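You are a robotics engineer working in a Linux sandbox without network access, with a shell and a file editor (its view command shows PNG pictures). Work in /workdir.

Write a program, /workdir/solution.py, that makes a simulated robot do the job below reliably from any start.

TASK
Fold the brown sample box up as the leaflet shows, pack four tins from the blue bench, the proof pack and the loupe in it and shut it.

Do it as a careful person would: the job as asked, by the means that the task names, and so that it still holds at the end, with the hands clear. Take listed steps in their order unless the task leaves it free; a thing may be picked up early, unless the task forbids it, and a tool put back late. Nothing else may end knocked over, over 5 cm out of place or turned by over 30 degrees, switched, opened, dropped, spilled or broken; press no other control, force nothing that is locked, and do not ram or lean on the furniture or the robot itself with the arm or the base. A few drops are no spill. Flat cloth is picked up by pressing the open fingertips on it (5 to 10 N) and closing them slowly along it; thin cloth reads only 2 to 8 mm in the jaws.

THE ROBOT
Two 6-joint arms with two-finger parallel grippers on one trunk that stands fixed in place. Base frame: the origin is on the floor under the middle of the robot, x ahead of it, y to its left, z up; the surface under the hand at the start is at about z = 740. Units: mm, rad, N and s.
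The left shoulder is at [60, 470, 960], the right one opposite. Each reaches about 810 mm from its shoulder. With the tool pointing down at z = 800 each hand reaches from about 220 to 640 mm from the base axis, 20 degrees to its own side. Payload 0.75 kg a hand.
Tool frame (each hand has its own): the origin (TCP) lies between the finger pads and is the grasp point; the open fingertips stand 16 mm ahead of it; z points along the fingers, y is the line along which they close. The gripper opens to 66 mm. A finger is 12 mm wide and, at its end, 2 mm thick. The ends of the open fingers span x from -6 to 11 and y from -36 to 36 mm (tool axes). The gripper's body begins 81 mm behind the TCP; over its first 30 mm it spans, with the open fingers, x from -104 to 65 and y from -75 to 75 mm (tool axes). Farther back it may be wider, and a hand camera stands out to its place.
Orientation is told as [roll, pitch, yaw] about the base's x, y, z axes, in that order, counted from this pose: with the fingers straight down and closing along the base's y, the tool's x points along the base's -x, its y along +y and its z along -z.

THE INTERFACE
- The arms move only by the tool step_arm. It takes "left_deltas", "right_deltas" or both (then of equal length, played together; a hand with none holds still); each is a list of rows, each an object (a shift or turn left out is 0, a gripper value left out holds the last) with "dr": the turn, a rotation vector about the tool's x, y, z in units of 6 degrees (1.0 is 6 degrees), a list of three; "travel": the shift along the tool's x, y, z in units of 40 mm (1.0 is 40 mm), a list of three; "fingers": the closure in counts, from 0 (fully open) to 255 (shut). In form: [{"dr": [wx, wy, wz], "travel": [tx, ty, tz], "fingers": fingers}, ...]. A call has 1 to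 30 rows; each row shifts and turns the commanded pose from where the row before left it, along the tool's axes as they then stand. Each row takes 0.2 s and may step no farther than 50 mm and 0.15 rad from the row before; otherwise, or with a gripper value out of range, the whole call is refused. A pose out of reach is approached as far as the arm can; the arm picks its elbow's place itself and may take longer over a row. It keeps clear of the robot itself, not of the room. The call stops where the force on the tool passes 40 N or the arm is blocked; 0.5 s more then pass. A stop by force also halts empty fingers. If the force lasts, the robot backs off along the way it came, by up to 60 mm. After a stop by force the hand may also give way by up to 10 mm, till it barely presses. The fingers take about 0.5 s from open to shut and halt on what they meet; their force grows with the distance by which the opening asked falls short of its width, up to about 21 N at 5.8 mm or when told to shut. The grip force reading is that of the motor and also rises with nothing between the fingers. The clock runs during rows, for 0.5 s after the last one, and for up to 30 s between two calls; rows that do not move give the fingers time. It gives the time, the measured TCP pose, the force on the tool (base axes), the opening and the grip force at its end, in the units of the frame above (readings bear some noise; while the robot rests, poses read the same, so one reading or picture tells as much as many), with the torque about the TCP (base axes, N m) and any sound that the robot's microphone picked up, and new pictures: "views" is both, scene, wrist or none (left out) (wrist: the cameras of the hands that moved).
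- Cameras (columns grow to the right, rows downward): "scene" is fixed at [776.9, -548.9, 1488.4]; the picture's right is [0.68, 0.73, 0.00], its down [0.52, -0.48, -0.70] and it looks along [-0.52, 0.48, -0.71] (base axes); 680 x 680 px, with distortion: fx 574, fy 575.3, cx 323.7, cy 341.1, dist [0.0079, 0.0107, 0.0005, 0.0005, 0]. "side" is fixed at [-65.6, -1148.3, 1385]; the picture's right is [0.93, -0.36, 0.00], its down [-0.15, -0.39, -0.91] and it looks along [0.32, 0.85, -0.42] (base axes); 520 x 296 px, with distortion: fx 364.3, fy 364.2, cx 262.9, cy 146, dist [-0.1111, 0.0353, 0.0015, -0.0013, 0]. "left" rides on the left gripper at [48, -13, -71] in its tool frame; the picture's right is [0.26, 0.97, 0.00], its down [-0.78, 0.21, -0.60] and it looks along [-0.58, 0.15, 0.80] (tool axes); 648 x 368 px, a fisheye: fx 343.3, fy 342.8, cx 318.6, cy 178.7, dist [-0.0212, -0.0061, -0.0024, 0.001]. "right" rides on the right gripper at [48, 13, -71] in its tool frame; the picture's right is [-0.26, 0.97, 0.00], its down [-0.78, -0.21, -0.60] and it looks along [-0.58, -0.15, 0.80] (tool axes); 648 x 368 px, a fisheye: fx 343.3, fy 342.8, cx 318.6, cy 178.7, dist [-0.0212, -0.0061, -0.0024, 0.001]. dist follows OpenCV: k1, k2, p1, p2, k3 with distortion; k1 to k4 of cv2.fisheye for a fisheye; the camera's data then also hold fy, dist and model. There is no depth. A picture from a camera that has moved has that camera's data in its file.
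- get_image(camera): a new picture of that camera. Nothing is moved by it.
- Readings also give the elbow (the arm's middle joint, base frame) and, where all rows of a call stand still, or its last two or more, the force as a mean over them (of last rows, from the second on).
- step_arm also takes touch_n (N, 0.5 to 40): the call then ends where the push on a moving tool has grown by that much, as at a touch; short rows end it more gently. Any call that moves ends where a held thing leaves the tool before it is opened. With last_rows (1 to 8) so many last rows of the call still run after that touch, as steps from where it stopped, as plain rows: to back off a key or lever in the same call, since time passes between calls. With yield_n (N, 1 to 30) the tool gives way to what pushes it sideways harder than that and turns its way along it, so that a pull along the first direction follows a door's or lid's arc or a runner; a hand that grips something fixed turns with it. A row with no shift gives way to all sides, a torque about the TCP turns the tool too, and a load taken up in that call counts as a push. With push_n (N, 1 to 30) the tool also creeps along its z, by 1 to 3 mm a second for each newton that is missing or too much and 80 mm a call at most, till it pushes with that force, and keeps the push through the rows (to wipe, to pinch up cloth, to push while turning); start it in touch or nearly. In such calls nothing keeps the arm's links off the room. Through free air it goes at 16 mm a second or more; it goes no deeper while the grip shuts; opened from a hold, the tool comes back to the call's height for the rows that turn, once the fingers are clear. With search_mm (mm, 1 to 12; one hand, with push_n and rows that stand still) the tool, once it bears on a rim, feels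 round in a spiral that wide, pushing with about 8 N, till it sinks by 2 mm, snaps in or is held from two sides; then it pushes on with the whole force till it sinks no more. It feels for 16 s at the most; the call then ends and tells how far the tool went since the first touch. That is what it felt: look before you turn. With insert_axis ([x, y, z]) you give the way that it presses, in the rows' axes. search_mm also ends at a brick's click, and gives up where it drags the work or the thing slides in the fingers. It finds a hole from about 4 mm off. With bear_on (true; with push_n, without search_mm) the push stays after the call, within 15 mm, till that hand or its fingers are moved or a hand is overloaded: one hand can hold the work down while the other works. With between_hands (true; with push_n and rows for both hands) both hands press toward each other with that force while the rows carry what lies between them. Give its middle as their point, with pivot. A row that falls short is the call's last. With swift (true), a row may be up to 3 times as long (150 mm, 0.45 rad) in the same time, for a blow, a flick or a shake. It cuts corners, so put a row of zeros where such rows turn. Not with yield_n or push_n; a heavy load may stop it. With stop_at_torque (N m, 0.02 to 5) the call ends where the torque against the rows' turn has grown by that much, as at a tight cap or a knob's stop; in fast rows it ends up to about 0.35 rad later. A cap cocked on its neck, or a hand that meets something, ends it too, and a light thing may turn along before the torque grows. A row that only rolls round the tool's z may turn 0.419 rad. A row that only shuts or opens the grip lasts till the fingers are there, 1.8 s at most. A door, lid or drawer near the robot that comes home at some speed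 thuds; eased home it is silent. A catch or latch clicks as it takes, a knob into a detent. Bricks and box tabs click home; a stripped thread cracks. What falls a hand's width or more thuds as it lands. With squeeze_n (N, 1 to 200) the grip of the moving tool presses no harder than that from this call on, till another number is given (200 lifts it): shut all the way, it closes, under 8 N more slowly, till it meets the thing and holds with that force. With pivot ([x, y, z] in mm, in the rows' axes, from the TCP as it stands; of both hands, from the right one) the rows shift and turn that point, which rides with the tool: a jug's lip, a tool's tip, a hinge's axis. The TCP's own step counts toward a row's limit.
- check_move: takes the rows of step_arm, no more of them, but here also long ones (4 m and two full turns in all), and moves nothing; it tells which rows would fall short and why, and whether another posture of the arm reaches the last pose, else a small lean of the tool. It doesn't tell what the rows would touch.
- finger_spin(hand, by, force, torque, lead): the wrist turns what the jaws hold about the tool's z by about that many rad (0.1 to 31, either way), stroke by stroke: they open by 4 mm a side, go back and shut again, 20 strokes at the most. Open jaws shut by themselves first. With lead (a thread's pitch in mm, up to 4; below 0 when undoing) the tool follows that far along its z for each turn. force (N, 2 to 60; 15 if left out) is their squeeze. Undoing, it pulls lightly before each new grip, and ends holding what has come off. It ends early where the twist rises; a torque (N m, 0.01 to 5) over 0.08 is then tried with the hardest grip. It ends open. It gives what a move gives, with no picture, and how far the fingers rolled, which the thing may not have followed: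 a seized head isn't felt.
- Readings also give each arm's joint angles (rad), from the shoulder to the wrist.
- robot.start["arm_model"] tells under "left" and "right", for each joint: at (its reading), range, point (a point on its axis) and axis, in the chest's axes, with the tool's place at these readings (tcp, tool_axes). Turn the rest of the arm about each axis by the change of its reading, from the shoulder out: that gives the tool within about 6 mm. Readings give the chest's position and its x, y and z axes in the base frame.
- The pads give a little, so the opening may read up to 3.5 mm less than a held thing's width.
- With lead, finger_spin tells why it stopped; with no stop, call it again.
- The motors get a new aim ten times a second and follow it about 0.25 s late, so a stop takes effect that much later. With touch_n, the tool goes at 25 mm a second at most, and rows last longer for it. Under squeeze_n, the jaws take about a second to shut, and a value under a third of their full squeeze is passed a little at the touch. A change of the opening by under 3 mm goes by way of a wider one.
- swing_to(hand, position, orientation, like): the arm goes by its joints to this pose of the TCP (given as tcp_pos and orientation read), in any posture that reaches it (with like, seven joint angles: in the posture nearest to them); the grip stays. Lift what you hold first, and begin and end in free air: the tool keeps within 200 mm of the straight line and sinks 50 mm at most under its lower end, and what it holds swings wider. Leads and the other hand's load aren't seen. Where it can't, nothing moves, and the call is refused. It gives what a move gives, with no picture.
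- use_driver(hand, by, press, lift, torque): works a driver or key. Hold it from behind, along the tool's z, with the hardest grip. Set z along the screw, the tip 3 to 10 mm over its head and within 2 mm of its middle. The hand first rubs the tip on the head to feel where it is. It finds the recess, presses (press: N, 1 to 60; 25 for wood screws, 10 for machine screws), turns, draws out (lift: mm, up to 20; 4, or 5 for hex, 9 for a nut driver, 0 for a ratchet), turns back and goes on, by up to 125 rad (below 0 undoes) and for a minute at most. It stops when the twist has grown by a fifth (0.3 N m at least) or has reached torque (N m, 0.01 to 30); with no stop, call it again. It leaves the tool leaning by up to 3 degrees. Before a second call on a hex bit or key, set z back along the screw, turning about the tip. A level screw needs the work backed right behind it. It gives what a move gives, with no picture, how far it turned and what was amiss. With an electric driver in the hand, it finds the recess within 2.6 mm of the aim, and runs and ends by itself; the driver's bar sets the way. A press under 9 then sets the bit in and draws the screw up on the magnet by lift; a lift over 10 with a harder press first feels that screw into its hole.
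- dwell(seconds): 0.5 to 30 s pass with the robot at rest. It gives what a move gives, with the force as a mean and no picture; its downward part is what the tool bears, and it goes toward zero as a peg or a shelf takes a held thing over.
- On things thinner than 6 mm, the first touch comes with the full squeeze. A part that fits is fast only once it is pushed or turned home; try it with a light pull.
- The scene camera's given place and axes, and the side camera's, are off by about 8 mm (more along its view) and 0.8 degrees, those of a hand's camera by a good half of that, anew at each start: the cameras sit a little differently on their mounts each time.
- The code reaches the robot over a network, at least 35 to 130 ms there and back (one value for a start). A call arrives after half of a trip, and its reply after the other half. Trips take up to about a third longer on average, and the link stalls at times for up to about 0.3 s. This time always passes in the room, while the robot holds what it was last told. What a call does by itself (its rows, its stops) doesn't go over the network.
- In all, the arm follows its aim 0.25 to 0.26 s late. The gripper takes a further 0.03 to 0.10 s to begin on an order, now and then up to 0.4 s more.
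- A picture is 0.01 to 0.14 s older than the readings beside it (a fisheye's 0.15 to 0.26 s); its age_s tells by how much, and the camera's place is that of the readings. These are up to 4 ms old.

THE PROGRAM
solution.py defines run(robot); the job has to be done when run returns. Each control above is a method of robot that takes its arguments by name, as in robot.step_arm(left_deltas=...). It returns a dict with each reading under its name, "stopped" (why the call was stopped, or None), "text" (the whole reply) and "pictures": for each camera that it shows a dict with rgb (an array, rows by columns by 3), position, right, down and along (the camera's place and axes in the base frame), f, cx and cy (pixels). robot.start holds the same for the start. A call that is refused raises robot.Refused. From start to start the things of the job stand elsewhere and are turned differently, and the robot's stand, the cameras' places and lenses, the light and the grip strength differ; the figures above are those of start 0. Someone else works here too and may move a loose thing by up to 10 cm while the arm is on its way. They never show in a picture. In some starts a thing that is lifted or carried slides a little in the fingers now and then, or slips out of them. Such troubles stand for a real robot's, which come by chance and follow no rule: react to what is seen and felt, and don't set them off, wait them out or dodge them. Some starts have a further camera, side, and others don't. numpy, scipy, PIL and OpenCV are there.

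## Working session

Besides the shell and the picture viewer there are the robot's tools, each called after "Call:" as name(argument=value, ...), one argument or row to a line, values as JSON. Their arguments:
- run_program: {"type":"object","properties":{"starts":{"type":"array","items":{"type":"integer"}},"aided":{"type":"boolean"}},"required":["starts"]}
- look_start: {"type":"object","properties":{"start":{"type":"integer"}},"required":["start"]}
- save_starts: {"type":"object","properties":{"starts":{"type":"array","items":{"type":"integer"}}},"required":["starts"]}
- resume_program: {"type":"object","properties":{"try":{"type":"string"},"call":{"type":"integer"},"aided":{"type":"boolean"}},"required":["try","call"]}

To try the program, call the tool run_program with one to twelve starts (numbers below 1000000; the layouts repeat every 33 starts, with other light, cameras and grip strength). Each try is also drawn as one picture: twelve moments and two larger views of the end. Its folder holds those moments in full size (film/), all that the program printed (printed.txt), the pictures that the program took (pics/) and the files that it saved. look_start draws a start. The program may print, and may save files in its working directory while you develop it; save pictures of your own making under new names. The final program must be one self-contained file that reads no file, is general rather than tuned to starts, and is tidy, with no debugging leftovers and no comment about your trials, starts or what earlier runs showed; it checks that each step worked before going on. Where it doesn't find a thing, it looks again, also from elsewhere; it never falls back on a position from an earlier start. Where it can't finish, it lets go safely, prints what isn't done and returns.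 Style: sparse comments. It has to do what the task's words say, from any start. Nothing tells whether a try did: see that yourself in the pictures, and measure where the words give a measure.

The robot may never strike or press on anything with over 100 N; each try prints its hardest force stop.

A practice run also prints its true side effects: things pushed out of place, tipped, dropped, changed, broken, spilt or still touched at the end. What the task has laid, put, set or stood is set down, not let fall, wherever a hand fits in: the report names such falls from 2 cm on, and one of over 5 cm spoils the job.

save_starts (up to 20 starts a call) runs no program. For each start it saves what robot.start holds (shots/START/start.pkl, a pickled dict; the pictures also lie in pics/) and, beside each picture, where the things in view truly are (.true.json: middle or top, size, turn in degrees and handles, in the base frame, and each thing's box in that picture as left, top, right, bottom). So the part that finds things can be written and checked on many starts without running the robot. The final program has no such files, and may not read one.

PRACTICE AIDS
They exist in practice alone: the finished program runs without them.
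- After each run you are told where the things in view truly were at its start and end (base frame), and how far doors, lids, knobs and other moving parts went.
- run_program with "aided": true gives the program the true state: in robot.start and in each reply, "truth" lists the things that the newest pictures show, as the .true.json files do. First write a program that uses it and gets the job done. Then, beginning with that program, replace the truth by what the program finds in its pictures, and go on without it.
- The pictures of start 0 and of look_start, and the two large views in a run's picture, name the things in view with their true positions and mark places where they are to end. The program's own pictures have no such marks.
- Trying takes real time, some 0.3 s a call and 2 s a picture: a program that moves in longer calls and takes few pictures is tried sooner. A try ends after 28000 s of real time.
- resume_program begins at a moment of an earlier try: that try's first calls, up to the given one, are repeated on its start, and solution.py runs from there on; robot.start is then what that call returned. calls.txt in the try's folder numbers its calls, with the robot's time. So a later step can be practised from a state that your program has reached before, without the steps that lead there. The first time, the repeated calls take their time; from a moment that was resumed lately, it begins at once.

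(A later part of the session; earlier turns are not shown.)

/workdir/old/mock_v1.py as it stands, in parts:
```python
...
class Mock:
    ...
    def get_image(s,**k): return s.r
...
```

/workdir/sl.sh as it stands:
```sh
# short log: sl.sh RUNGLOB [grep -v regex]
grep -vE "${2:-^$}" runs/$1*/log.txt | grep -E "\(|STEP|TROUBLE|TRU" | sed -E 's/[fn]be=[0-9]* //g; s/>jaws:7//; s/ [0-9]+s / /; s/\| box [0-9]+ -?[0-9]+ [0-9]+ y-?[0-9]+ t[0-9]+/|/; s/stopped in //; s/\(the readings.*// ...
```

Call:
run_program(
  starts=[3321,3322,3331],
  aided=true,
)

```text
start 3321: the program ran to its end; ended at 600 s after 265 calls; force stops 0; side effects: ink box is still touched; picture: runs/088_start3321/film.png
truly, at the start (base frame, mm): brown sample box middle [460.0, -37.0, 741.0], turned -10.0 degrees; tin middle [620.0, 338.0, 749.0], turned 77.0 degrees; brown sample box inside top [460.0, -36.0, 743.0], turned -10.0 degrees; tin middle [432.0, 351.0, 749.0], turned -55.0 degrees; tin middle [618.0, -253.0, 749.0], turned -117.0 degrees; tin middle [433.0, -306.0, 749.0], turned -42.0 degrees; proof pack middle [590.0, -346.0, 749.0], turned 175.0 degrees; loupe middle [500.0, 316.0, 749.0], turned 173.0 degrees; brown sample box left front ear middle [324.0, -122.0, 741.0], turned to -0.0 degrees (shut 90.0, open 0.0); brown sample box left side middle [342.0, -17.0, 741.0], turned to 0.0 degrees (shut 90.0, open 0.0); brown sample box front wall middle [442.0, -140.0, 741.0], turned to -0.0 degrees (shut 90.0, open 0.0); brown sample box wall top middle [437.0, -165.0, 741.0], turned to -0.0 degrees (shut 90.0, open 0.0); brown sample box inner wall middle [433.0, -190.0, 741.0], turned to 0.0 degrees (shut 90.0, open 0.0); brown sample box left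 back ear middle [360.0, 85.0, 741.0], turned to 0.0 degrees (shut 90.0, open 0.0); brown sample box left lid wing middle [388.0, 185.0, 741.0], turned to 0.0 degrees (shut 90.0, open 0.0); brown sample box back wall middle [478.0, 65.0, 741.0], turned to -0.0 degrees (shut 90.0, open 0.0)
truly, at the end (base frame, mm): brown sample box middle [368.0, -8.0, 741.0], turned -1.0 degrees; tin middle [620.0, 338.0, 749.0], turned 77.0 degrees; brown sample box inside top [368.0, -6.0, 743.0], turned -1.0 degrees; tin middle [432.0, 351.0, 749.0], turned -55.0 degrees; tin middle [618.0, -253.0, 749.0], turned -117.0 degrees; tin middle [433.0, -306.0, 749.0], turned -42.0 degrees; proof pack middle [590.0, -346.0, 749.0], turned 175.0 degrees; loupe middle [498.0, 351.0, 749.0], turned 172.0 degrees; brown sample box back wall middle [371.0, 96.0, 742.0], turned to 0.2 degrees (shut 90.0, open 0.0); brown sample box right back ear middle [441.0, 70.0, 764.0], turned to 87.4 degrees (shut 90.0, open 0.0); brown sample box left back ear middle [299.0, 74.0, 764.0], turned to 85.5 degrees (shut 90.0, open 0.0); brown sample box right side middle [465.0, -10.0, 764.0], turned to 89.9 degrees (shut 90.0, open 0.0); brown sample box left side middle [272.0, -6.0, 764.0], turned to 90.1 degrees (shut 90.0, open 0.0); brown sample box lid middle [373.0, 195.0, 742.0], turned to -0.2 degrees (shut 90.0, open 0.0); brown sample box inner wall middle [367.0, -83.0, 764.0], turned to 88.7 degrees (shut 90.0, open 0.0); brown sample box wall top middle [367.0, -86.0, 787.0], turned to 90.4 degrees (shut 90.0, open 0.0)
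truly, parts that move: brown sample box left front ear turns from 90 (shut) to 0 (open) degrees: -0 at the start, -27.2 to 108.8 on the way, 89.6 at the end; brown sample box left side turns from 90 (shut) to 0 (open) degrees: 0 at the start, 0 to 145.8 on the way, 90.1 at the end; brown sample box front wall turns from 90 (shut) to 0 (open) degrees: -0 at the start, -0 to 90 on the way, 89.3 at the end; brown sample box wall top turns from 90 (shut) to 0 (open) degrees: -0 at the start, -0 to 97.2 on the way, 90.4 at the end; brown sample box inner wall turns from 90 (shut) to 0 (open) degrees: 0 at the start, 0 to 109.5 on the way, 88.7 at the end; brown sample box left back ear turns from 90 (shut) to 0 (open) degrees: 0 at the start, -27.2 to 154.1 on the way, 85.5 at the end; brown sample box left lid wing turns from 90 (shut) to 0 (open) degrees: 0 at the start, 0 to 1.4 on the way, 1.1 at the end; brown sample box back wall turns from 90 (shut) to 0 (open) degrees: -0 at the start, -1 to 13.3 on the way, 0.2 at the end
END OK 600 s

start 3322: the program ran to its end; ended at 657 s after 306 calls; force stops 0; side effects: ink box is still touched; picture: runs/088_start3322/film.png
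truly, at the start (base frame, mm): brown sample box middle [356.0, -171.0, 741.0], turned -8.0 degrees; tin middle [472.0, -370.0, 749.0], turned -177.0 degrees; brown sample box inside top [356.0, -170.0, 743.0], turned -8.0 degrees; tin middle [537.0, 209.0, 749.0], turned 0.0 degrees; tin middle [368.0, 218.0, 749.0], turned -88.0 degrees; tin middle [344.0, -429.0, 749.0], turned -59.0 degrees; proof pack middle [461.0, -458.0, 749.0], turned 10.0 degrees; loupe middle [372.0, 307.0, 749.0], turned -156.0 degrees; brown sample box right front ear middle [458.0, -294.0, 741.0], turned to -0.0 degrees (shut 90.0, open 0.0); brown sample box lid middle [386.0, 30.0, 741.0], turned to 0.0 degrees (shut 90.0, open 0.0); brown sample box left lid wing middle [278.0, 49.0, 741.0], turned to 0.0 degrees (shut 90.0, open 0.0); brown sample box lid flap middle [400.0, 123.0, 741.0], turned to 0.0 degrees (shut 90.0, open 0.0); leaflet middle [664.0, -208.0, 873.0], turned -105.0 degrees; brown sample box inner wall middle [333.0, -325.0, 741.0], turned to 0.0 degrees (shut 90.0, open 0.0); brown sample box wall top middle [337.0, -300.0, 741.0], turned to -0.0 degrees (shut 90.0, open 0.0); brown sample box front wall middle [341.0, -274.0, 741.0], turned to -0.0 degrees (shut 90.0, open 0.0)
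truly, at the end (base frame, mm): brown sample box middle [364.0, -4.0, 741.0], turned 1.0 degrees; tin middle [570.0, 204.0, 749.0], turned 0.0 degrees; brown sample box inside top [364.0, -2.0, 743.0], turned 1.0 degrees; tin middle [295.0, 349.0, 749.0], turned -88.0 degrees; tin middle [472.0, -370.0, 749.0], turned -177.0 degrees; tin middle [344.0, -429.0, 749.0], turned -59.0 degrees; proof pack middle [461.0, -458.0, 749.0], turned 10.0 degrees; loupe middle [513.0, 325.0, 749.0], turned -156.0 degrees; brown sample box back wall middle [363.0, 101.0, 742.0], turned to 1.8 degrees (shut 90.0, open 0.0); brown sample box right back ear middle [434.0, 77.0, 764.0], turned to 86.7 degrees (shut 90.0, open 0.0); brown sample box left back ear middle [292.0, 76.0, 764.0], turned to 85.2 degrees (shut 90.0, open 0.0); brown sample box right side middle [461.0, -3.0, 764.0], turned to 89.7 degrees (shut 90.0, open 0.0); brown sample box left side middle [268.0, -5.0, 764.0], turned to 89.9 degrees (shut 90.0, open 0.0); brown sample box lid middle [362.0, 200.0, 743.0], turned to -1.9 degrees (shut 90.0, open 0.0); brown sample box inner wall middle [365.0, -78.0, 764.0], turned to 88.9 degrees (shut 90.0, open 0.0); brown sample box wall top middle [365.0, -82.0, 787.0], turned to 90.2 degrees (shut 90.0, open 0.0)
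truly, parts that move: brown sample box right front ear turns from 90 (shut) to 0 (open) degrees: -0 at the start, -13.6 to 107.8 on the way, 89.6 at the end; brown sample box lid turns from 90 (shut) to 0 (open) degrees: 0 at the start, -1.9 to 0 on the way, -1.9 at the end; brown sample box left lid wing turns from 90 (shut) to 0 (open) degrees: 0 at the start, 0 to 1.4 on the way, 1.1 at the end; brown sample box lid flap turns from 90 (shut) to 0 (open) degrees: 0 at the start, 0 to 0 on the way, -0 at the end; brown sample box inner wall turns from 90 (shut) to 0 (open) degrees: 0 at the start, 0 to 109.5 on the way, 88.9 at the end; brown sample box wall top turns from 90 (shut) to 0 (open) degrees: -0 at the start, -0 to 94.9 on the way, 90.2 at the end; brown sample box front wall turns from 90 (shut) to 0 (open) degrees: -0 at the start, -0 to 90.1 on the way, 89.3 at the end; brown sample box left front ear turns from 90 (shut) to 0 (open) degrees: -0 at the start, -26.3 to 109.4 on the way, 89.6 at the end
END OK 657 s

start 3331: the program ran to its end; ended at 647 s after 297 calls; force stops 0; side effects: ink box is still touched; picture: runs/088_start3331/film.png
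truly, at the start (base frame, mm): brown sample box middle [371.0, -102.0, 741.0], turned 38.0 degrees; tin middle [414.0, -388.0, 749.0], turned 10.0 degrees; brown sample box inside top [370.0, -100.0, 743.0], turned 38.0 degrees; tin middle [586.0, -280.0, 749.0], turned -64.0 degrees; tin middle [460.0, 196.0, 749.0], turned 97.0 degrees; tin middle [295.0, 361.0, 749.0], turned -24.0 degrees; proof pack middle [327.0, -384.0, 749.0], turned -44.0 degrees; loupe middle [549.0, 306.0, 749.0], turned 30.0 degrees; brown sample box right back ear middle [402.0, 53.0, 741.0], turned to 0.0 degrees (shut 90.0, open 0.0); brown sample box right lid wing middle [332.0, 128.0, 741.0], turned to 0.0 degrees (shut 90.0, open 0.0); brown sample box back wall middle [307.0, -19.0, 741.0], turned to -0.0 degrees (shut 90.0, open 0.0); brown sample box lid middle [247.0, 60.0, 741.0], turned to -0.0 degrees (shut 90.0, open 0.0); brown sample box left front ear middle [341.0, -259.0, 741.0], turned to -0.0 degrees (shut 90.0, open 0.0); brown sample box front wall middle [434.0, -184.0, 741.0], turned to -0.0 degrees (shut 90.0, open 0.0); brown sample box left side middle [276.0, -174.0, 741.0], turned to 0.0 degrees (shut 90.0, open 0.0); brown sample box wall top middle [450.0, -205.0, 741.0], turned to -0.0 degrees (shut 90.0, open 0.0)
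truly, at the end (base frame, mm): brown sample box middle [363.0, -17.0, 741.0], turned -4.0 degrees; tin middle [466.0, 337.0, 749.0], turned 97.0 degrees; brown sample box inside top [363.0, -16.0, 743.0], turned -4.0 degrees; tin middle [586.0, -280.0, 749.0], turned -64.0 degrees; tin middle [295.0, 361.0, 749.0], turned -24.0 degrees; proof pack middle [327.0, -384.0, 749.0], turned -44.0 degrees; loupe middle [549.0, 306.0, 749.0], turned 30.0 degrees; tin middle [414.0, -388.0, 749.0], turned 10.0 degrees; brown sample box back wall middle [370.0, 87.0, 742.0], turned to 1.1 degrees (shut 90.0, open 0.0); brown sample box right back ear middle [440.0, 58.0, 764.0], turned to 86.8 degrees (shut 90.0, open 0.0); brown sample box left back ear middle [297.0, 68.0, 764.0], turned to 83.2 degrees (shut 90.0, open 0.0); brown sample box right side middle [460.0, -23.0, 764.0], turned to 89.2 degrees (shut 90.0, open 0.0); brown sample box left side middle [267.0, -11.0, 764.0], turned to 90.1 degrees (shut 90.0, open 0.0); brown sample box lid middle [376.0, 186.0, 742.0], turned to -1.3 degrees (shut 90.0, open 0.0); brown sample box inner wall middle [359.0, -92.0, 764.0], turned to 88.5 degrees (shut 90.0, open 0.0); brown sample box wall top middle [358.0, -96.0, 787.0], turned to 90.6 degrees (shut 90.0, open 0.0)
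truly, parts that move: brown sample box right back ear turns from 90 (shut) to 0 (open) degrees: 0 at the start, -10.5 to 148 on the way, 86.8 at the end; brown sample box right lid wing turns from 90 (shut) to 0 (open) degrees: 0 at the start, -1 to 5 on the way, 1.2 at the end; brown sample box back wall turns from 90 (shut) to 0 (open) degrees: -0 at the start, -0.2 to 15.3 on the way, 1.1 at the end; brown sample box lid turns from 90 (shut) to 0 (open) degrees: -0 at the start, -1.3 to -0 on the way, -1.3 at the end; brown sample box left front ear turns from 90 (shut) to 0 (open) degrees: -0 at the start, -27.9 to 108.8 on the way, 89.6 at the end; brown sample box front wall turns from 90 (shut) to 0 (open) degrees: -0 at the start, -0 to 89.9 on the way, 89.3 at the end; brown sample box left side turns from 90 (shut) to 0 (open) degrees: 0 at the start, -0.6 to 146.1 on the way, 90.1 at the end; brown sample box wall top turns from 90 (shut) to 0 (open) degrees: -0 at the start, -0 to 97.3 on the way, 90.6 at the end
END OK 647 s
```

```bash
cd /workdir && for s in 3321 3322 3331; do ls runs/087_start$s/pics | grep png | awk -F_ '$1>195 && $1<400' | tr '\n' ' ' | sed 's/.png//g'; echo; done; cat v.py mont.py | head -40; sh sl.sh 088_start3321 | grep -A70 "STEP 8" | cut -c1-150
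```

```text
207_left 207_scene 217_left 217_scene 234_right 234_scene 242_right 242_scene 275_right 275_scene 293_left 293_right 293_scene 330_left 330_right 330_scene 341_left 341_right 341_scene 361_left 361_right 361_scene 
198_left 198_right 198_scene 221_left 221_right 221_scene 240_right 240_scene 259_left 259_scene 268_left 268_scene 284_right 284_scene 292_right 292_scene 324_right 324_scene 355_left 355_right 355_scene 364_left 364_right 364_scene 
203_left 203_right 203_scene 224_right 224_scene 241_left 241_scene 251_left 251_scene 267_right 267_scene 275_right 275_scene 305_right 305_scene 324_left 324_right 324_scene 366_right 366_scene 385_left 385_scene 394_left 394_scene 
# v.py RUNDIR-suffix cam-regex cols scale [crop x0 y0 w for scene]
import sys,glob,re,cv2,os
from mont import mont
a=sys.argv[1]
d=sorted(glob.glob('runs/*'))[-1] if a=='.' else glob.glob('runs/%03d_start%s'%(int(a.split('_')[0]),a.split('_')[1] if '_' in a else '*'))[0]
fs=[f for f in sorted(glob.glob(d+'/pics/*.png')) if re.search(sys.argv[2],os.path.basename(f)) and not os.path.basename(f).startswith('000')]
ims=[]
for f in fs:
    im=cv2.imread(f)
    if 'scene' in f:
        x0,y0,w=map(int,sys.argv[5:8]) if len(sys.argv)>5 else (170,215,400);im=cv2.resize(im[y0:y0+w*368//648,x0:x0+w],(648,368),interpolation=cv2.INTER_CUBIC)
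    cv2.putText(im,os.path.basename(f)[:-4],(5,20),0,.6,(0,255,255),2);ims.append(im)
print(len(ims));mont(ims,int(sys.argv[3]),'view/a.png',float(sys.argv[4]))
import sys,cv2,numpy as np
def mont(ims,cols,out,scale=1):
    h=max(i.shape[0] for i in ims);w=max(i.shape[1] for i in ims)
    rows=(len(ims)+cols-1)//cols
    M=np.zeros((rows*h,cols*w,3),np.uint8)
    for k,i in enumerate(ims):
        M[k//cols*h:k//cols*h+i.shape[0],k%cols*w:k%cols*w+i.shape[1]]=i
    if scale!=1: M=cv2.resize(M,None,fx=scale,fy=scale,interpolation=cv2.INTER_AREA if scale<1 else cv2.INTER_CUBIC)
    cv2.imwrite(out,M)
if __name__=='__main__':
    mont([cv2.imread(f) for f in sys.argv[4:]],int(sys.argv[2]),sys.argv[1],float(sys.argv[3]))
STEP 8 raise the front wall call 209
210 grab:4>let_go:2 L(1,65,7) e(4.8,-1.2,0.1) F(1,-1,2) w39.7
211 grab:4>let_go:6 L(1,65,87) e(-0.1,-0.2,0.0) F(5,-4,-7) w39.7
212 grab_side:2>grab:5 L(-98,35,80) e(-2.2,-1.6,-3.3) F(-5,9,2) w39.7
213 grab_side:2>grab:6 L(-98,35,20) e(-1.7,-0.7,-3.3) F(0,-1,5) w39.7
215 grab:8>clamp:1 L(-98,35,20) e(0.5,0.3,0.2) F(4,-7,-1) w1.9
216 raise_front:14>tip_box:4 L(-87,35,66) e(1.4,-0.2,0.0) F(-6,9,2) w1.9
217 raise_front:15 R(-0,-168,88) e(-2.1,-0.3,-5.3) F(2,0,3) w65.6
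218 raise_front:16 R(-0,-168,36) e(-3.2,-0.8,-4.1) F(-6,-3,6) w65.6
221 raise_front:18 R(-0,-136,29) e(0.0,0.4,-0.4) F(-5,-5,4) w65.6
222 raise_front:20>tip_box:4 L(-98,35,20) e(2.8,-1.1,1.8) F(2,-0,4) w1.9
223 pin:3>let_go:4 L(-98,35,20) e(0.7,-0.3,-0.6) F(-0,-0,3) w37.8
224 pin:3>let_go:6 L(-98,35,84) e(0.7,-1.4,0.1) F(1,-2,-6) w37.8
225 raise_front:21>pin:5 L(-0,64,84) e(1.2,0.3,-2.6) F(2,-1,4) w37.8
226 raise_front:21>pin:7 L(-0,64,15) e(0.8,0.3,-3.4) F(-4,4,5) w37.8
228 raise_front:21>pin:9 L(-0,64,7) e(0.5,-0.9,0.7) F(-4,4,6) w37.8
229 raise_front:21>pin:10 L(-0,64,7) e(3.6,-1.2,-0.4) F(-4,3,25) w37.8
230 raise_front:23 R(-0,-71,78) e(-1.8,2.6,-0.4) F(-8,-11,0) w65.9
231 raise_front:25 R(-0,-52,91) e(-0.3,0.1,-2.0) F(-9,-12,-1) w65.9
232 raise_front:26 R(-0,-80,42) e(1.8,1.3,-0.0) F(-5,-9,2) w9.9
233 raise_front:33 R(-0,-124,16) e(-1.2,0.6,0.9) F(-7,-6,7) w11.2
235 raise_front:36 R(-0,-116,32) e(0.3,-0.7,-0.5) F(9,11,-6) w13.8
236 raise_front:37 R(-0,-110,105) e(0.7,2.7,-0.9) F(8,11,-4) w29.8
237 locate:2>look:2 R(-1,-279,219) e(-2.6,-0.2,-3.4) F(10,4,1) w65.6
  LOC (366.3,-9.6,-1.3) ffe=60 front=34 fs=85 nfe=62 ns=85 top=49 mis 0.106 [117, 40]
  TRU box 370 -6 741 y-1 t0 front=35 fs=67 ns=68
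STEP 9 roll the inner wall over call 237
238 roll_inner_wall:5>turn_inner_wall:6 R(-0,-169,100) e(-3.4,-0.6,-4.8) F(2,-0,4) w65.6 | front=35 fs=67 inner=4 ns=68 top=48
239 turn_inner_wall:7 R(-0,-169,55) e(-4.2,0.1,-4.8) F(2,2,4) w65.6 | ffe=58 front=35 inner=4 nfe=58 top=48
240 turn_inner_wall:8 R(-0,-89,51) e(-1.1,-0.4,-2.3) F(-7,-8,9) w65.6 | ffe=109 front=89 inner=7 nfe=106 top=66
241 turn_inner_wall:10 R(-0,-86,44) e(-1.5,-0.9,-5.4) F(-4,-6,8) w65.6 | ffe=95 front=89 inner=10 nfe=94 top=84
242 roll_inner_wall:8 R(-0,-68,9) e(-4.3,-1.0,-6.1) F(-3,-3,10) w27.8 | ffe=90 front=88 inner=57 nfe=90 top=97
243 roll_inner_wall:10 L(0,64,7) e(4.9,-1.5,-0.3) F(3,-1,13) w37.8 R(-0,-77,9) e(-4.4,1.6,-5.1) F(10,13,-7) w13.4 | ffe=90 front=89 inner=102 nfe=90 t
244 lock_front:4>roll_inner_wall:11 R(-0,-77,9) e(-4.1,-0.5,-5.0) F(4,6,-5) w8.3 | ffe=90 front=90 inner=109 nfe=90 top=71
245 lock_front:4>roll_inner_wall:15 R(-0,-77,9) e(-3.4,-1.9,-4.8) F(0,2,-4) w16.3 | ffe=90 front=90 inner=109 nfe=90 top=70
246 lock_front:4>roll_inner_wall:16 R(-0,-77,9) e(-3.2,-1.9,-4.6) F(2,3,-4) w16.3 | ffe=90 front=90 inner=109 nfe=90 top=70
247 lock_front:7>drag_tabs:5 R(-0,-78,20) e(-2.5,-2.0,-5.4) F(2,1,4) w16.3 | ffe=90 front=90 inner=109 nfe=90 top=70
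248 lock_front:7>drag_tabs:6 R(-0,-78,20) e(-2.8,-1.7,-5.6) F(-5,-5,6) w8.3 | ffe=90 front=90 inner=110 nfe=90 top=71
250 lock_front:7>drag_tabs:9 R(-0,-78,20) e(-4.0,-2.0,-15.0) F(6,9,19) w9.0 HEARD click, click | ffe=90 front=90 inner=99 nfe=90 top=81
251 lock_front:7>drag_tabs:10 R(-0,-78,20) e(-5.9,-2.7,-14.7) F(1,2,-0) w8.6 | ffe=90 front=90 inner=99 nfe=90 top=81
252 lock_front:7>drag_tabs:11 R(-0,-78,20) e(-6.0,-3.9,-14.7) F(0,2,-2) w14.7 | ffe=90 front=89 inner=98 nfe=90 top=81
253 lock_front:7>drag_tabs:12 R(-0,-78,20) e(-5.5,-4.3,-14.7) F(4,7,-2) w37.8 | ffe=90 front=89 inner=98 nfe=90 top=81
254 lock_front:7>drag_tabs:13 R(-0,-78,85) e(-1.7,-0.4,-5.5) F(1,1,-6) w37.8 | ffe=90 front=89 inner=98 nfe=90 top=81
255 lock_front:10>seat_tabs:3 R(0,-77,74) e(-1.8,-0.3,-7.3) F(-5,-6,1) w0.0 | ffe=90 front=89 inner=98 nfe=90 top=81
256 lock_front:10>seat_tabs:4 R(0,-77,56) e(-2.6,-0.3,-6.4) F(0,0,4) w0.0 | ffe=90 front=89 inner=98 nfe=90 top=81
259 lock_front:10>seat_tabs:6 R(0,-77,49) e(0.1,-0.7,-0.4) F(2,4,7) w0.0 | ffe=90 front=90 inner=98 nfe=90 top=81
260 lock_front:10>seat_tabs:8 R(0,-77,49) e(0.2,-0.7,-0.6) F(2,2,14) w0.0 | ffe=90 front=90 inner=98 nfe=90 top=81
261 lock_front:10>seat_tabs:8 R(0,-77,49) e(0.1,-0.4,-1.4) F(1,2,19) w0.0 | ffe=90 front=89 inner=91 nfe=90 top=88
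262 lock_front:10>seat_tabs:8 R(0,-77,49) e(0.2,-0.3,-1.8) F(1,3,26) w0.0 | ffe=90 front=89 inner=89 nfe=90 top=90
263 lock_front:10>seat_tabs:10 R(0,-77,49) e(0.2,-0.4,-1.4) F(0,2,5) w0.0 | ffe=90 front=89 inner=89 nfe=90 top=90
264 lock_front:10>seat_tabs:11 R(0,-77,94) e(0.9,-0.7,-0.4) F(2,1,-6) w0.0 | ffe=90 front=89 inner=89 nfe=90 top=90
265 locate:2>look:2 R(0,-280,219) e(-2.4,1.2,-3.4) F(10,5,-1) w65.6 | fs=90 inner=89 ns=90 top=90
  LOC (365.6,-12.3,-2.0) ffe=90 front=97 fs=90 inner=90 nfe=90 ns=90 top=90 mis 0.013 [149, 42]
  TRU box 368 -8 741 y-1 t0 fs=90 inner=89 ns=90 top=90
```

```bash
cd /workdir && for d in runs/079_* runs/077_* runs/088_*; do echo "${d#runs/}: $(grep -E 'turn_inner_wall:(7|10) |roll_inner_wall:(8|10|11) ' $d/log.txt | sed -E 's/^[0-9]+ [0-9]+s [a-z_0-9:>]*:([0-9]+) /\1/; s/L\(.* R\(/R(/; s/ F\([^)]*\)//; s/R\([^)]*\)//; s/\|.*//' | tr '\n' ' ')"; done | cut -c1-250; python3 v.py 87_3321 "^(242|275|293|330|341)_" 4 0.7 130 300 330
```

```text
079_start297: 11 e(-3.1,-1.3,-4.8) w8.2 
079_start300: 11 e(-5.9,0.8,-5.5) w8.2 
079_start303: 11 e(-4.3,-0.1,-5.2) w8.4 
079_start306: 11 e(-5.8,1.3,-4.3) w8.0 
079_start309: 11 e(-2.9,0.7,-3.9) w8.1 
079_start312: 11 e(-1.9,-1.1,-3.7) w8.3 
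079_start315: 11 e(-3.1,0.4,-4.3) w8.4 
079_start318: 11 e(2.0,-1.8,-3.7) w8.5 
079_start321: 11 e(-4.3,-0.5,-4.7) w8.4 
079_start324: 11 e(-3.0,0.2,-4.3) w8.2 
077_start200: 11 e(-3.1,-1.2,-3.4) w8.4 
077_start203: 11 e(-5.5,3.0,-4.5) w17.3 11 e(-4.6,-0.7,-5.3) w8.3 
077_start206: 11 e(-4.5,0.1,-3.3) w7.9 
077_start209: 11 e(-4.1,-0.6,-3.6) w8.6 
077_start212: 11 e(-4.9,1.6,-2.7) w8.2 
077_start215: 11 e(-2.1,-1.6,-5.8) w8.2 
077_start218: 11 e(-4.1,0.1,-4.6) w8.3 
077_start221: 11 e(-2.2,-4.1,-3.8) w8.4 
077_start224: 11 e(-0.1,-0.3,-1.1) w8.2 
077_start228: 11 e(-7.1,4.5,-4.0) w17.1 11 e(-6.0,0.5,-5.0) w8.4 
088_start3321: 11 e(-4.1,-0.5,-5.0) w8.3  
088_start3322: 11 e(-5.2,2.1,-4.0) w8.2  
088_start3331: 11 e(-2.4,2.4,-3.9) w17.2  11 e(-2.3,-1.7,-6.2) w8.3  
13
```

View /workdir/view/a.png

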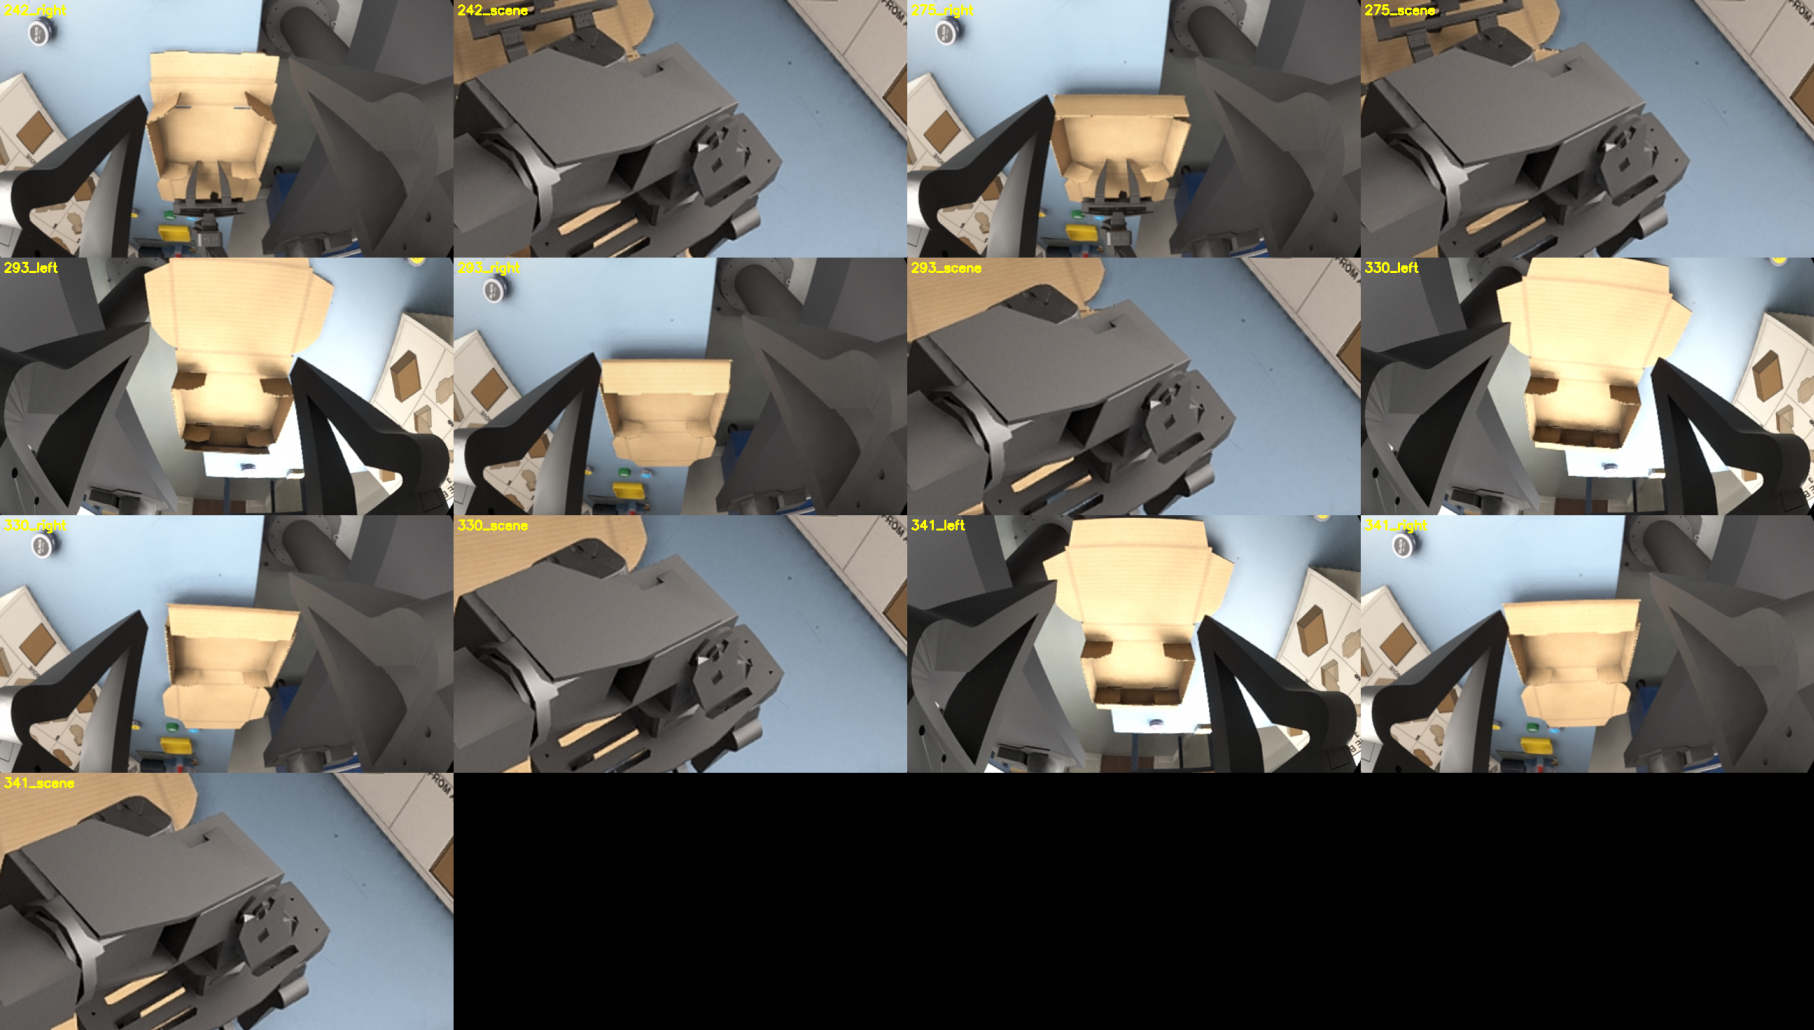

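```bash
cd /workdir && for s in 3321 3322 3331; do echo $s; awk '{d=$2-p;p=$2; if($1>225 && $1<335 && ($4!="step_arm" || 0)) printf "%s:%s(%.1f) ",$1,$4,d}' runs/087_start$s/calls.txt; echo; done; sed -n 250,275p runs/087_start3321/calls.txt | tr '\n' ';'; cat > /tmp/peek.py <<'EOF'
import numpy as np
def run(robot):
    r=robot.start
    for h in('left','right'): print(h,r[h+'_tcp_pos'],np.degrees(r[h+'_orientation']).round(),r[h+'_opening'],r[h+'_ft_force'])
    for c in ('left','right','scene'): r=robot.get_image(camera=c);print({t['name'][17:]:t['now'] for t in r.get('truth',[]) if 'now' in t})
EOF
cp /tmp/peek.py exp/peek.py; cp exp/peek.py solution.py
```

```text
3321
237:dwell(5.5) 255:swing_to(0.8) 256:swing_to(0.8) 282:swing_to(0.7) 283:swing_to(0.9) 290:swing_to(0.7) 291:swing_to(0.8) 312:swing_to(0.7) 313:swing_to(0.9) 321:swing_to(0.8) 322:swing_to(0.8) 
3322
232:dwell(8.6) 287:dwell(5.6) 298:swing_to(0.8) 299:swing_to(0.8) 310:swing_to(0.7) 311:swing_to(0.8) 318:swing_to(0.8) 319:swing_to(0.8) 
3331
267:dwell(5.6) 277:swing_to(0.8) 278:swing_to(0.8) 286:swing_to(0.8) 287:swing_to(0.8) 
250 579.9 s step_arm;251 583.5 s step_arm;252 584.5 s step_arm;253 588.0 s step_arm;254 590.2 s step_arm;255 591.0 s swing_to;256 591.8 s swing_to;257 593.0 s step_arm;258 599.5 s step_arm;259 601.3 s step_arm;260 602.0 s step_arm;261 602.8 s step_arm;262 604.0 s step_arm;263 605.8 s step_arm;264 609.4 s step_arm;265 611.1 s step_arm;266 611.9 s step_arm;267 612.7 s step_arm;268 617.5 s step_arm;269 620.0 s step_arm;270 623.7 s step_arm;271 625.1 s step_arm;272 626.3 s step_arm;273 628.1 s step_arm;274 629.5 s step_arm;275 635.4 s step_arm;
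```

Call:
resume_program(
  try="087_start3321",
  call=243,
  aided=true,
)

```text
start 3321: the program ran to its end; ended at 562 s after 3 calls; force stops 0; side effects: ink box is still touched; picture: runs/089_start3321/film.png
truly, at the start (base frame, mm): brown sample box middle [460.0, -37.0, 741.0], turned -10.0 degrees; tin middle [620.0, 338.0, 749.0], turned 77.0 degrees; brown sample box inside top [460.0, -36.0, 743.0], turned -10.0 degrees; tin middle [432.0, 351.0, 749.0], turned -55.0 degrees; tin middle [618.0, -253.0, 749.0], turned -117.0 degrees; tin middle [433.0, -306.0, 749.0], turned -42.0 degrees; proof pack middle [590.0, -346.0, 749.0], turned 175.0 degrees; loupe middle [500.0, 316.0, 749.0], turned 173.0 degrees; brown sample box left front ear middle [324.0, -122.0, 741.0], turned to -0.0 degrees (shut 90.0, open 0.0); brown sample box left side middle [342.0, -17.0, 741.0], turned to 0.0 degrees (shut 90.0, open 0.0); brown sample box front wall middle [442.0, -140.0, 741.0], turned to -0.0 degrees (shut 90.0, open 0.0); brown sample box wall top middle [437.0, -165.0, 741.0], turned to -0.0 degrees (shut 90.0, open 0.0); brown sample box inner wall middle [433.0, -190.0, 741.0], turned to 0.0 degrees (shut 90.0, open 0.0); brown sample box left back ear middle [360.0, 85.0, 741.0], turned to 0.0 degrees (shut 90.0, open 0.0); brown sample box left lid wing middle [388.0, 185.0, 741.0], turned to 0.0 degrees (shut 90.0, open 0.0); brown sample box back wall middle [478.0, 65.0, 741.0], turned to -0.0 degrees (shut 90.0, open 0.0)
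truly, at the end (base frame, mm): brown sample box middle [368.0, -6.0, 741.0], turned -2.0 degrees; tin middle [620.0, 338.0, 749.0], turned 77.0 degrees; brown sample box inside top [368.0, -5.0, 743.0], turned -2.0 degrees; tin middle [432.0, 351.0, 749.0], turned -55.0 degrees; tin middle [618.0, -253.0, 749.0], turned -117.0 degrees; tin middle [433.0, -306.0, 749.0], turned -42.0 degrees; proof pack middle [590.0, -346.0, 749.0], turned 175.0 degrees; loupe middle [499.0, 351.0, 749.0], turned 172.0 degrees; brown sample box wall top middle [364.0, -133.0, 758.0], turned to 49.9 degrees (shut 90.0, open 0.0); brown sample box inner wall middle [364.0, -142.0, 781.0], turned to 2.7 degrees (shut 90.0, open 0.0); brown sample box front wall middle [365.0, -110.0, 748.0], turned to 16.5 degrees (shut 90.0, open 0.0); brown sample box back wall middle [371.0, 98.0, 742.0], turned to 2.1 degrees (shut 90.0, open 0.0); brown sample box right front ear middle [449.0, -104.0, 771.0], turned to 54.2 degrees (shut 90.0, open 0.0); brown sample box left back ear middle [292.0, 76.0, 770.0], turned to 85.9 degrees (shut 90.0, open 0.0); brown sample box right back ear middle [453.0, 70.0, 772.0], turned to 87.5 degrees (shut 90.0, open 0.0); brown sample box left front ear middle [284.0, -98.0, 770.0], turned to 54.9 degrees (shut 90.0, open 0.0)
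truly, parts that move: brown sample box left front ear turns from 90 (shut) to 0 (open) degrees: -0 at the start, -35 to 109.7 on the way, 54.9 at the end; brown sample box left side turns from 90 (shut) to 0 (open) degrees: 0 at the start, 0 to 148.2 on the way, 69.7 at the end; brown sample box front wall turns from 90 (shut) to 0 (open) degrees: -0 at the start, -0 to 85.3 on the way, 16.5 at the end; brown sample box wall top turns from 90 (shut) to 0 (open) degrees: -0 at the start, -0 to 84.7 on the way, 49.9 at the end; brown sample box inner wall turns from 90 (shut) to 0 (open) degrees: 0 at the start, 0 to 11.2 on the way, 2.7 at the end; brown sample box left back ear turns from 90 (shut) to 0 (open) degrees: 0 at the start, -34.9 to 154.3 on the way, 85.9 at the end; brown sample box left lid wing turns from 90 (shut) to 0 (open) degrees: 0 at the start, 0 to 1.4 on the way, 1.1 at the end; brown sample box back wall turns from 90 (shut) to 0 (open) degrees: -0 at the start, -0.3 to 16 on the way, 2.1 at the end
left [369.3, 61.3, 761.3] [ -0. -48. -94.] 37.8 [-1.7, -0.4, 22.3]
right [370.3, -112.4, 779.7] [30. -1. -4.] 65.6 [-0.4, -0.2, -6.8]
{'wall top': 49.9, 'inner wall': 2.7, 'front wall': 16.5, 'back wall': 2.1, 'right front ear': 54.2, 'left back ear': 85.9, 'right back ear': 87.5, 'left front ear': 54.9}
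{'wall top': 49.9, 'inner wall': 2.7, 'front wall': 16.5, 'back wall': 2.1, 'right front ear': 54.2, 'left back ear': 85.9, 'right back ear': 87.5, 'left front ear': 54.9}
{'wall top': 49.9, 'inner wall': 2.7, 'front wall': 16.5, 'back wall': 2.1, 'right front ear': 54.2, 'left back ear': 85.9, 'right back ear': 87.5, 'left front ear': 54.9}
```

Call:
resume_program(
  try="087_start3321",
  call=247,
  aided=true,
)

```text
start 3321: the program ran to its end; ended at 575 s after 3 calls; force stops 0; side effects: ink box is still touched; ink box front is still touched; ink box inner is still touched; picture: runs/090_start3321/film.png
truly, at the start (base frame, mm): brown sample box middle [460.0, -37.0, 741.0], turned -10.0 degrees; tin middle [620.0, 338.0, 749.0], turned 77.0 degrees; brown sample box inside top [460.0, -36.0, 743.0], turned -10.0 degrees; tin middle [432.0, 351.0, 749.0], turned -55.0 degrees; tin middle [618.0, -253.0, 749.0], turned -117.0 degrees; tin middle [433.0, -306.0, 749.0], turned -42.0 degrees; proof pack middle [590.0, -346.0, 749.0], turned 175.0 degrees; loupe middle [500.0, 316.0, 749.0], turned 173.0 degrees; brown sample box left front ear middle [324.0, -122.0, 741.0], turned to -0.0 degrees (shut 90.0, open 0.0); brown sample box left side middle [342.0, -17.0, 741.0], turned to 0.0 degrees (shut 90.0, open 0.0); brown sample box front wall middle [442.0, -140.0, 741.0], turned to -0.0 degrees (shut 90.0, open 0.0); brown sample box wall top middle [437.0, -165.0, 741.0], turned to -0.0 degrees (shut 90.0, open 0.0); brown sample box inner wall middle [433.0, -190.0, 741.0], turned to 0.0 degrees (shut 90.0, open 0.0); brown sample box left back ear middle [360.0, 85.0, 741.0], turned to 0.0 degrees (shut 90.0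, open 0.0); brown sample box left lid wing middle [388.0, 185.0, 741.0], turned to 0.0 degrees (shut 90.0, open 0.0); brown sample box back wall middle [478.0, 65.0, 741.0], turned to -0.0 degrees (shut 90.0, open 0.0)
truly, at the end (base frame, mm): brown sample box middle [368.0, -6.0, 741.0], turned -1.0 degrees; tin middle [620.0, 338.0, 749.0], turned 77.0 degrees; brown sample box inside top [368.0, -4.0, 743.0], turned -1.0 degrees; tin middle [432.0, 351.0, 749.0], turned -55.0 degrees; tin middle [618.0, -253.0, 749.0], turned -117.0 degrees; tin middle [433.0, -306.0, 749.0], turned -42.0 degrees; proof pack middle [590.0, -346.0, 749.0], turned 175.0 degrees; loupe middle [499.0, 351.0, 749.0], turned 172.0 degrees; brown sample box inner wall middle [366.0, -72.0, 774.0], turned to 96.1 degrees (shut 90.0, open 0.0); brown sample box front wall middle [366.0, -89.0, 764.0], turned to 85.7 degrees (shut 90.0, open 0.0); brown sample box wall top middle [366.0, -88.0, 789.0], turned to 50.1 degrees (shut 90.0, open 0.0); brown sample box back wall middle [370.0, 98.0, 742.0], turned to 1.8 degrees (shut 90.0, open 0.0); brown sample box right front ear middle [434.0, -86.0, 764.0], turned to 89.3 degrees (shut 90.0, open 0.0); brown sample box left front ear middle [298.0, -83.0, 764.0], turned to 89.4 degrees (shut 90.0, open 0.0); brown sample box right back ear middle [441.0, 72.0, 764.0], turned to 87.5 degrees (shut 90.0, open 0.0); brown sample box left back ear middle [299.0, 76.0, 764.0], turned to 85.9 degrees (shut 90.0, open 0.0)
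truly, parts that move: brown sample box left front ear turns from 90 (shut) to 0 (open) degrees: -0 at the start, -0 to 91 on the way, 89.4 at the end; brown sample box left side turns from 90 (shut) to 0 (open) degrees: 0 at the start, 0 to 0 on the way, 0 at the end; brown sample box front wall turns from 90 (shut) to 0 (open) degrees: -0 at the start, -0 to 85.7 on the way, 85.7 at the end; brown sample box wall top turns from 90 (shut) to 0 (open) degrees: -0 at the start, -0 to 77.7 on the way, 50.1 at the end; brown sample box inner wall turns from 90 (shut) to 0 (open) degrees: 0 at the start, 0 to 96.1 on the way, 96.1 at the end; brown sample box left back ear turns from 90 (shut) to 0 (open) degrees: 0 at the start, 0 to 85.9 on the way, 85.9 at the end; brown sample box left lid wing turns from 90 (shut) to 0 (open) degrees: 0 at the start, 0 to 0 on the way, 0 at the end; brown sample box back wall turns from 90 (shut) to 0 (open) degrees: -0 at the start, -0 to 2.1 on the way, 1.8 at the end
left [367.8, 61.3, 761.5] [ -0. -48. -94.] 37.8 [-3.8, 0.4, 13.8]
right [364.4, -69.0, 759.8] [ 1. -1. -3.] 29.1 [10.4, 16.5, -9.0]
{'inner wall': 95.8, 'front wall': 85.7, 'wall top': 50.4, 'back wall': 1.8, 'right front ear': 89.3, 'left front ear': 89.3, 'right back ear': 87.5, 'left back ear': 85.9}
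{'inner wall': 95.9, 'front wall': 85.7, 'wall top': 50.2, 'back wall': 1.8, 'right front ear': 89.3, 'left front ear': 89.3, 'right back ear': 87.5, 'left back ear': 85.9}
{'inner wall': 96.1, 'front wall': 85.7, 'wall top': 50.1, 'back wall': 1.8, 'right front ear': 89.3, 'left front ear': 89.3, 'right back ear': 87.5, 'left back ear': 85.9}
```

```bash
cd /workdir && for d in runs/079_* runs/077_* runs/088_*; do echo "${d#runs/}: $(grep -B2 'STEP 9' $d/log.txt | head -2 | sed -E 's/[fn]be=[0-9]* //g; s/ 741//; s/ t0//' | tr '\n' ' ')"; done | cut -c1-220;  python3 v.py 87_3322 "^(292|324|355)_" 4 0.7 130 250 400
```

```text
079_start297:   LOC (367.2,-4.9,1.7) ffe=61 front=36 fs=70 nfe=63 ns=66 top=46 mis 0.004 [228, 352]   TRU box 373 -3 y2 front=35 fs=67 ns=68 
079_start300:   LOC (368.6,-10.7,-1.2) ffe=60 front=35 fs=69 nfe=62 ns=88 top=48 mis 0.078 [96, 195]   TRU box 373 -7 y-1 front=35 fs=67 ns=68 
079_start303:   LOC (363.8,11.1,0.6) ffe=61 front=36 fs=74 nfe=64 ns=87 top=50 mis 0.086 [139, 288]   TRU box 360 9 y-1 front=35 fs=67 ns=68 
079_start306:   LOC (369.7,3.4,-0.6) ffe=61 front=35 fs=69 nfe=62 ns=68 top=48 mis 0.005 [225, 267]   TRU box 366 3 y-1 back=4 front=35 fs=67 ns=68 
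079_start309:   LOC (369.1,11.2,0.4) ffe=61 front=38 fs=69 nfe=61 ns=69 top=40 mis 0.014 [145, 295]   TRU box 367 5 y0 front=37 fs=67 ns=68 
079_start312:   LOC (369.9,-3.7,-1.4) ffe=60 front=31 fs=71 nfe=61 ns=88 top=47 mis 0.082 [141, 221]   TRU box 373 -13 y-2 front=33 fs=67 ns=69 
079_start315:   LOC (370.4,-6.9,1.0) ffe=60 front=35 fs=68 nfe=62 ns=88 top=47 mis 0.047 [134, 239]   TRU box 367 -5 y2 front=35 fs=67 ns=68 
079_start318:   LOC (371.3,-3.0,0.1) ffe=62 front=32 fs=73 nfe=62 ns=85 top=49 mis 0.204 [130, 102]   TRU box 370 -1 y0 front=35 fs=67 ns=68 
079_start321:   LOC (366.9,-6.6,0.4) ffe=60 front=37 fs=68 nfe=62 ns=69 top=43 mis 0.011 [227, 334]   TRU box 362 -2 y1 front=35 fs=67 ns=68 
079_start324:   LOC (361.0,5.8,-0.5) ffe=61 front=35 fs=68 nfe=63 ns=87 top=48 mis 0.087 [134, 233]   TRU box 362 -1 y-1 front=35 fs=66 ns=69 
077_start200:   LOC (365.3,-4.0,-0.2) ffe=61 front=33 fs=68 nfe=62 ns=68 top=48 mis 0.004 [134, 249]   TRU box 367 -4 y0 front=35 fs=67 ns=68 
077_start203:   LOC (370.5,5.4,-0.2) ffe=61 front=35 fs=84 nfe=60 ns=69 top=50 mis 0.021 [218, 358]   TRU box 371 4 y0 front=35 fs=67 ns=68 
077_start206:   LOC (371.4,0.5,-1.7) ffe=62 front=34 fs=74 nfe=63 ns=87 top=49 mis 0.166 [114, 150]   TRU box 373 3 y-2 fs=67 ns=69 
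077_start209:   LOC (368.4,-2.0,1.3) ffe=60 front=34 fs=85 nfe=62 ns=69 top=48 mis 0.039 [179, 273]   TRU box 369 -4 y1 front=34 fs=67 ns=68 
077_start212:   LOC (368.4,-8.8,0.6) ffe=61 front=36 fs=69 nfe=64 ns=87 top=51 mis 0.062 [134, 195]   TRU box 367 -6 y1 back=2 front=34 fs=67 ns=69 
077_start215:   LOC (366.5,-2.5,0.1) ffe=62 front=33 fs=72 nfe=62 ns=87 top=49 mis 0.129 [139, 172]   TRU box 360 -1 y1 back=3 front=36 fs=67 ns=68 
077_start218:   LOC (362.2,-7.5,0.1) ffe=61 front=36 fs=69 nfe=61 ns=67 top=45 mis 0.006 [146, 288]   TRU box 369 -4 y0 front=35 fs=67 ns=67 
077_start221:   LOC (363.6,-0.8,-0.6) ffe=62 front=28 fs=84 nfe=55 ns=88 top=46 mis 0.103 [140, 314]   TRU box 365 -9 y-1 back=3 front=36 fs=67 ns=67 
077_start224:   LOC (366.9,-7.8,-1.2) ffe=61 front=36 fs=84 nfe=62 ns=88 top=56 mis 0.164 [115, 43]   TRU box 367 -6 y-1 front=36 fs=67 ns=68 
077_start228:   LOC (363.2,-10.2,-0.4) ffe=61 front=36 fs=68 nfe=62 ns=68 top=48 mis 0.004 [220, 257]   TRU box 360 -4 y0 back=3 front=34 fs=67 ns=68 
088_start3321:   LOC (366.3,-9.6,-1.3) ffe=60 front=34 fs=85 nfe=62 ns=85 top=49 mis 0.106 [117, 40]   TRU box 370 -6 y-1 front=35 fs=67 ns=68 
088_start3322:   LOC (365.4,-7.9,0.8) ffe=62 front=36 fs=82 nfe=62 ns=71 top=52 mis 0.008 [218, 206]   TRU box 365 0 y1 back=3 front=35 fs=67 ns=68 
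088_start3331:   LOC (365.3,-6.7,-2.3) ffe=62 front=34 fs=68 nfe=62 ns=69 top=49 mis 0.008 [139, 122]   TRU box 365 -15 y-3 front=36 fs=67 ns=68 
7
```

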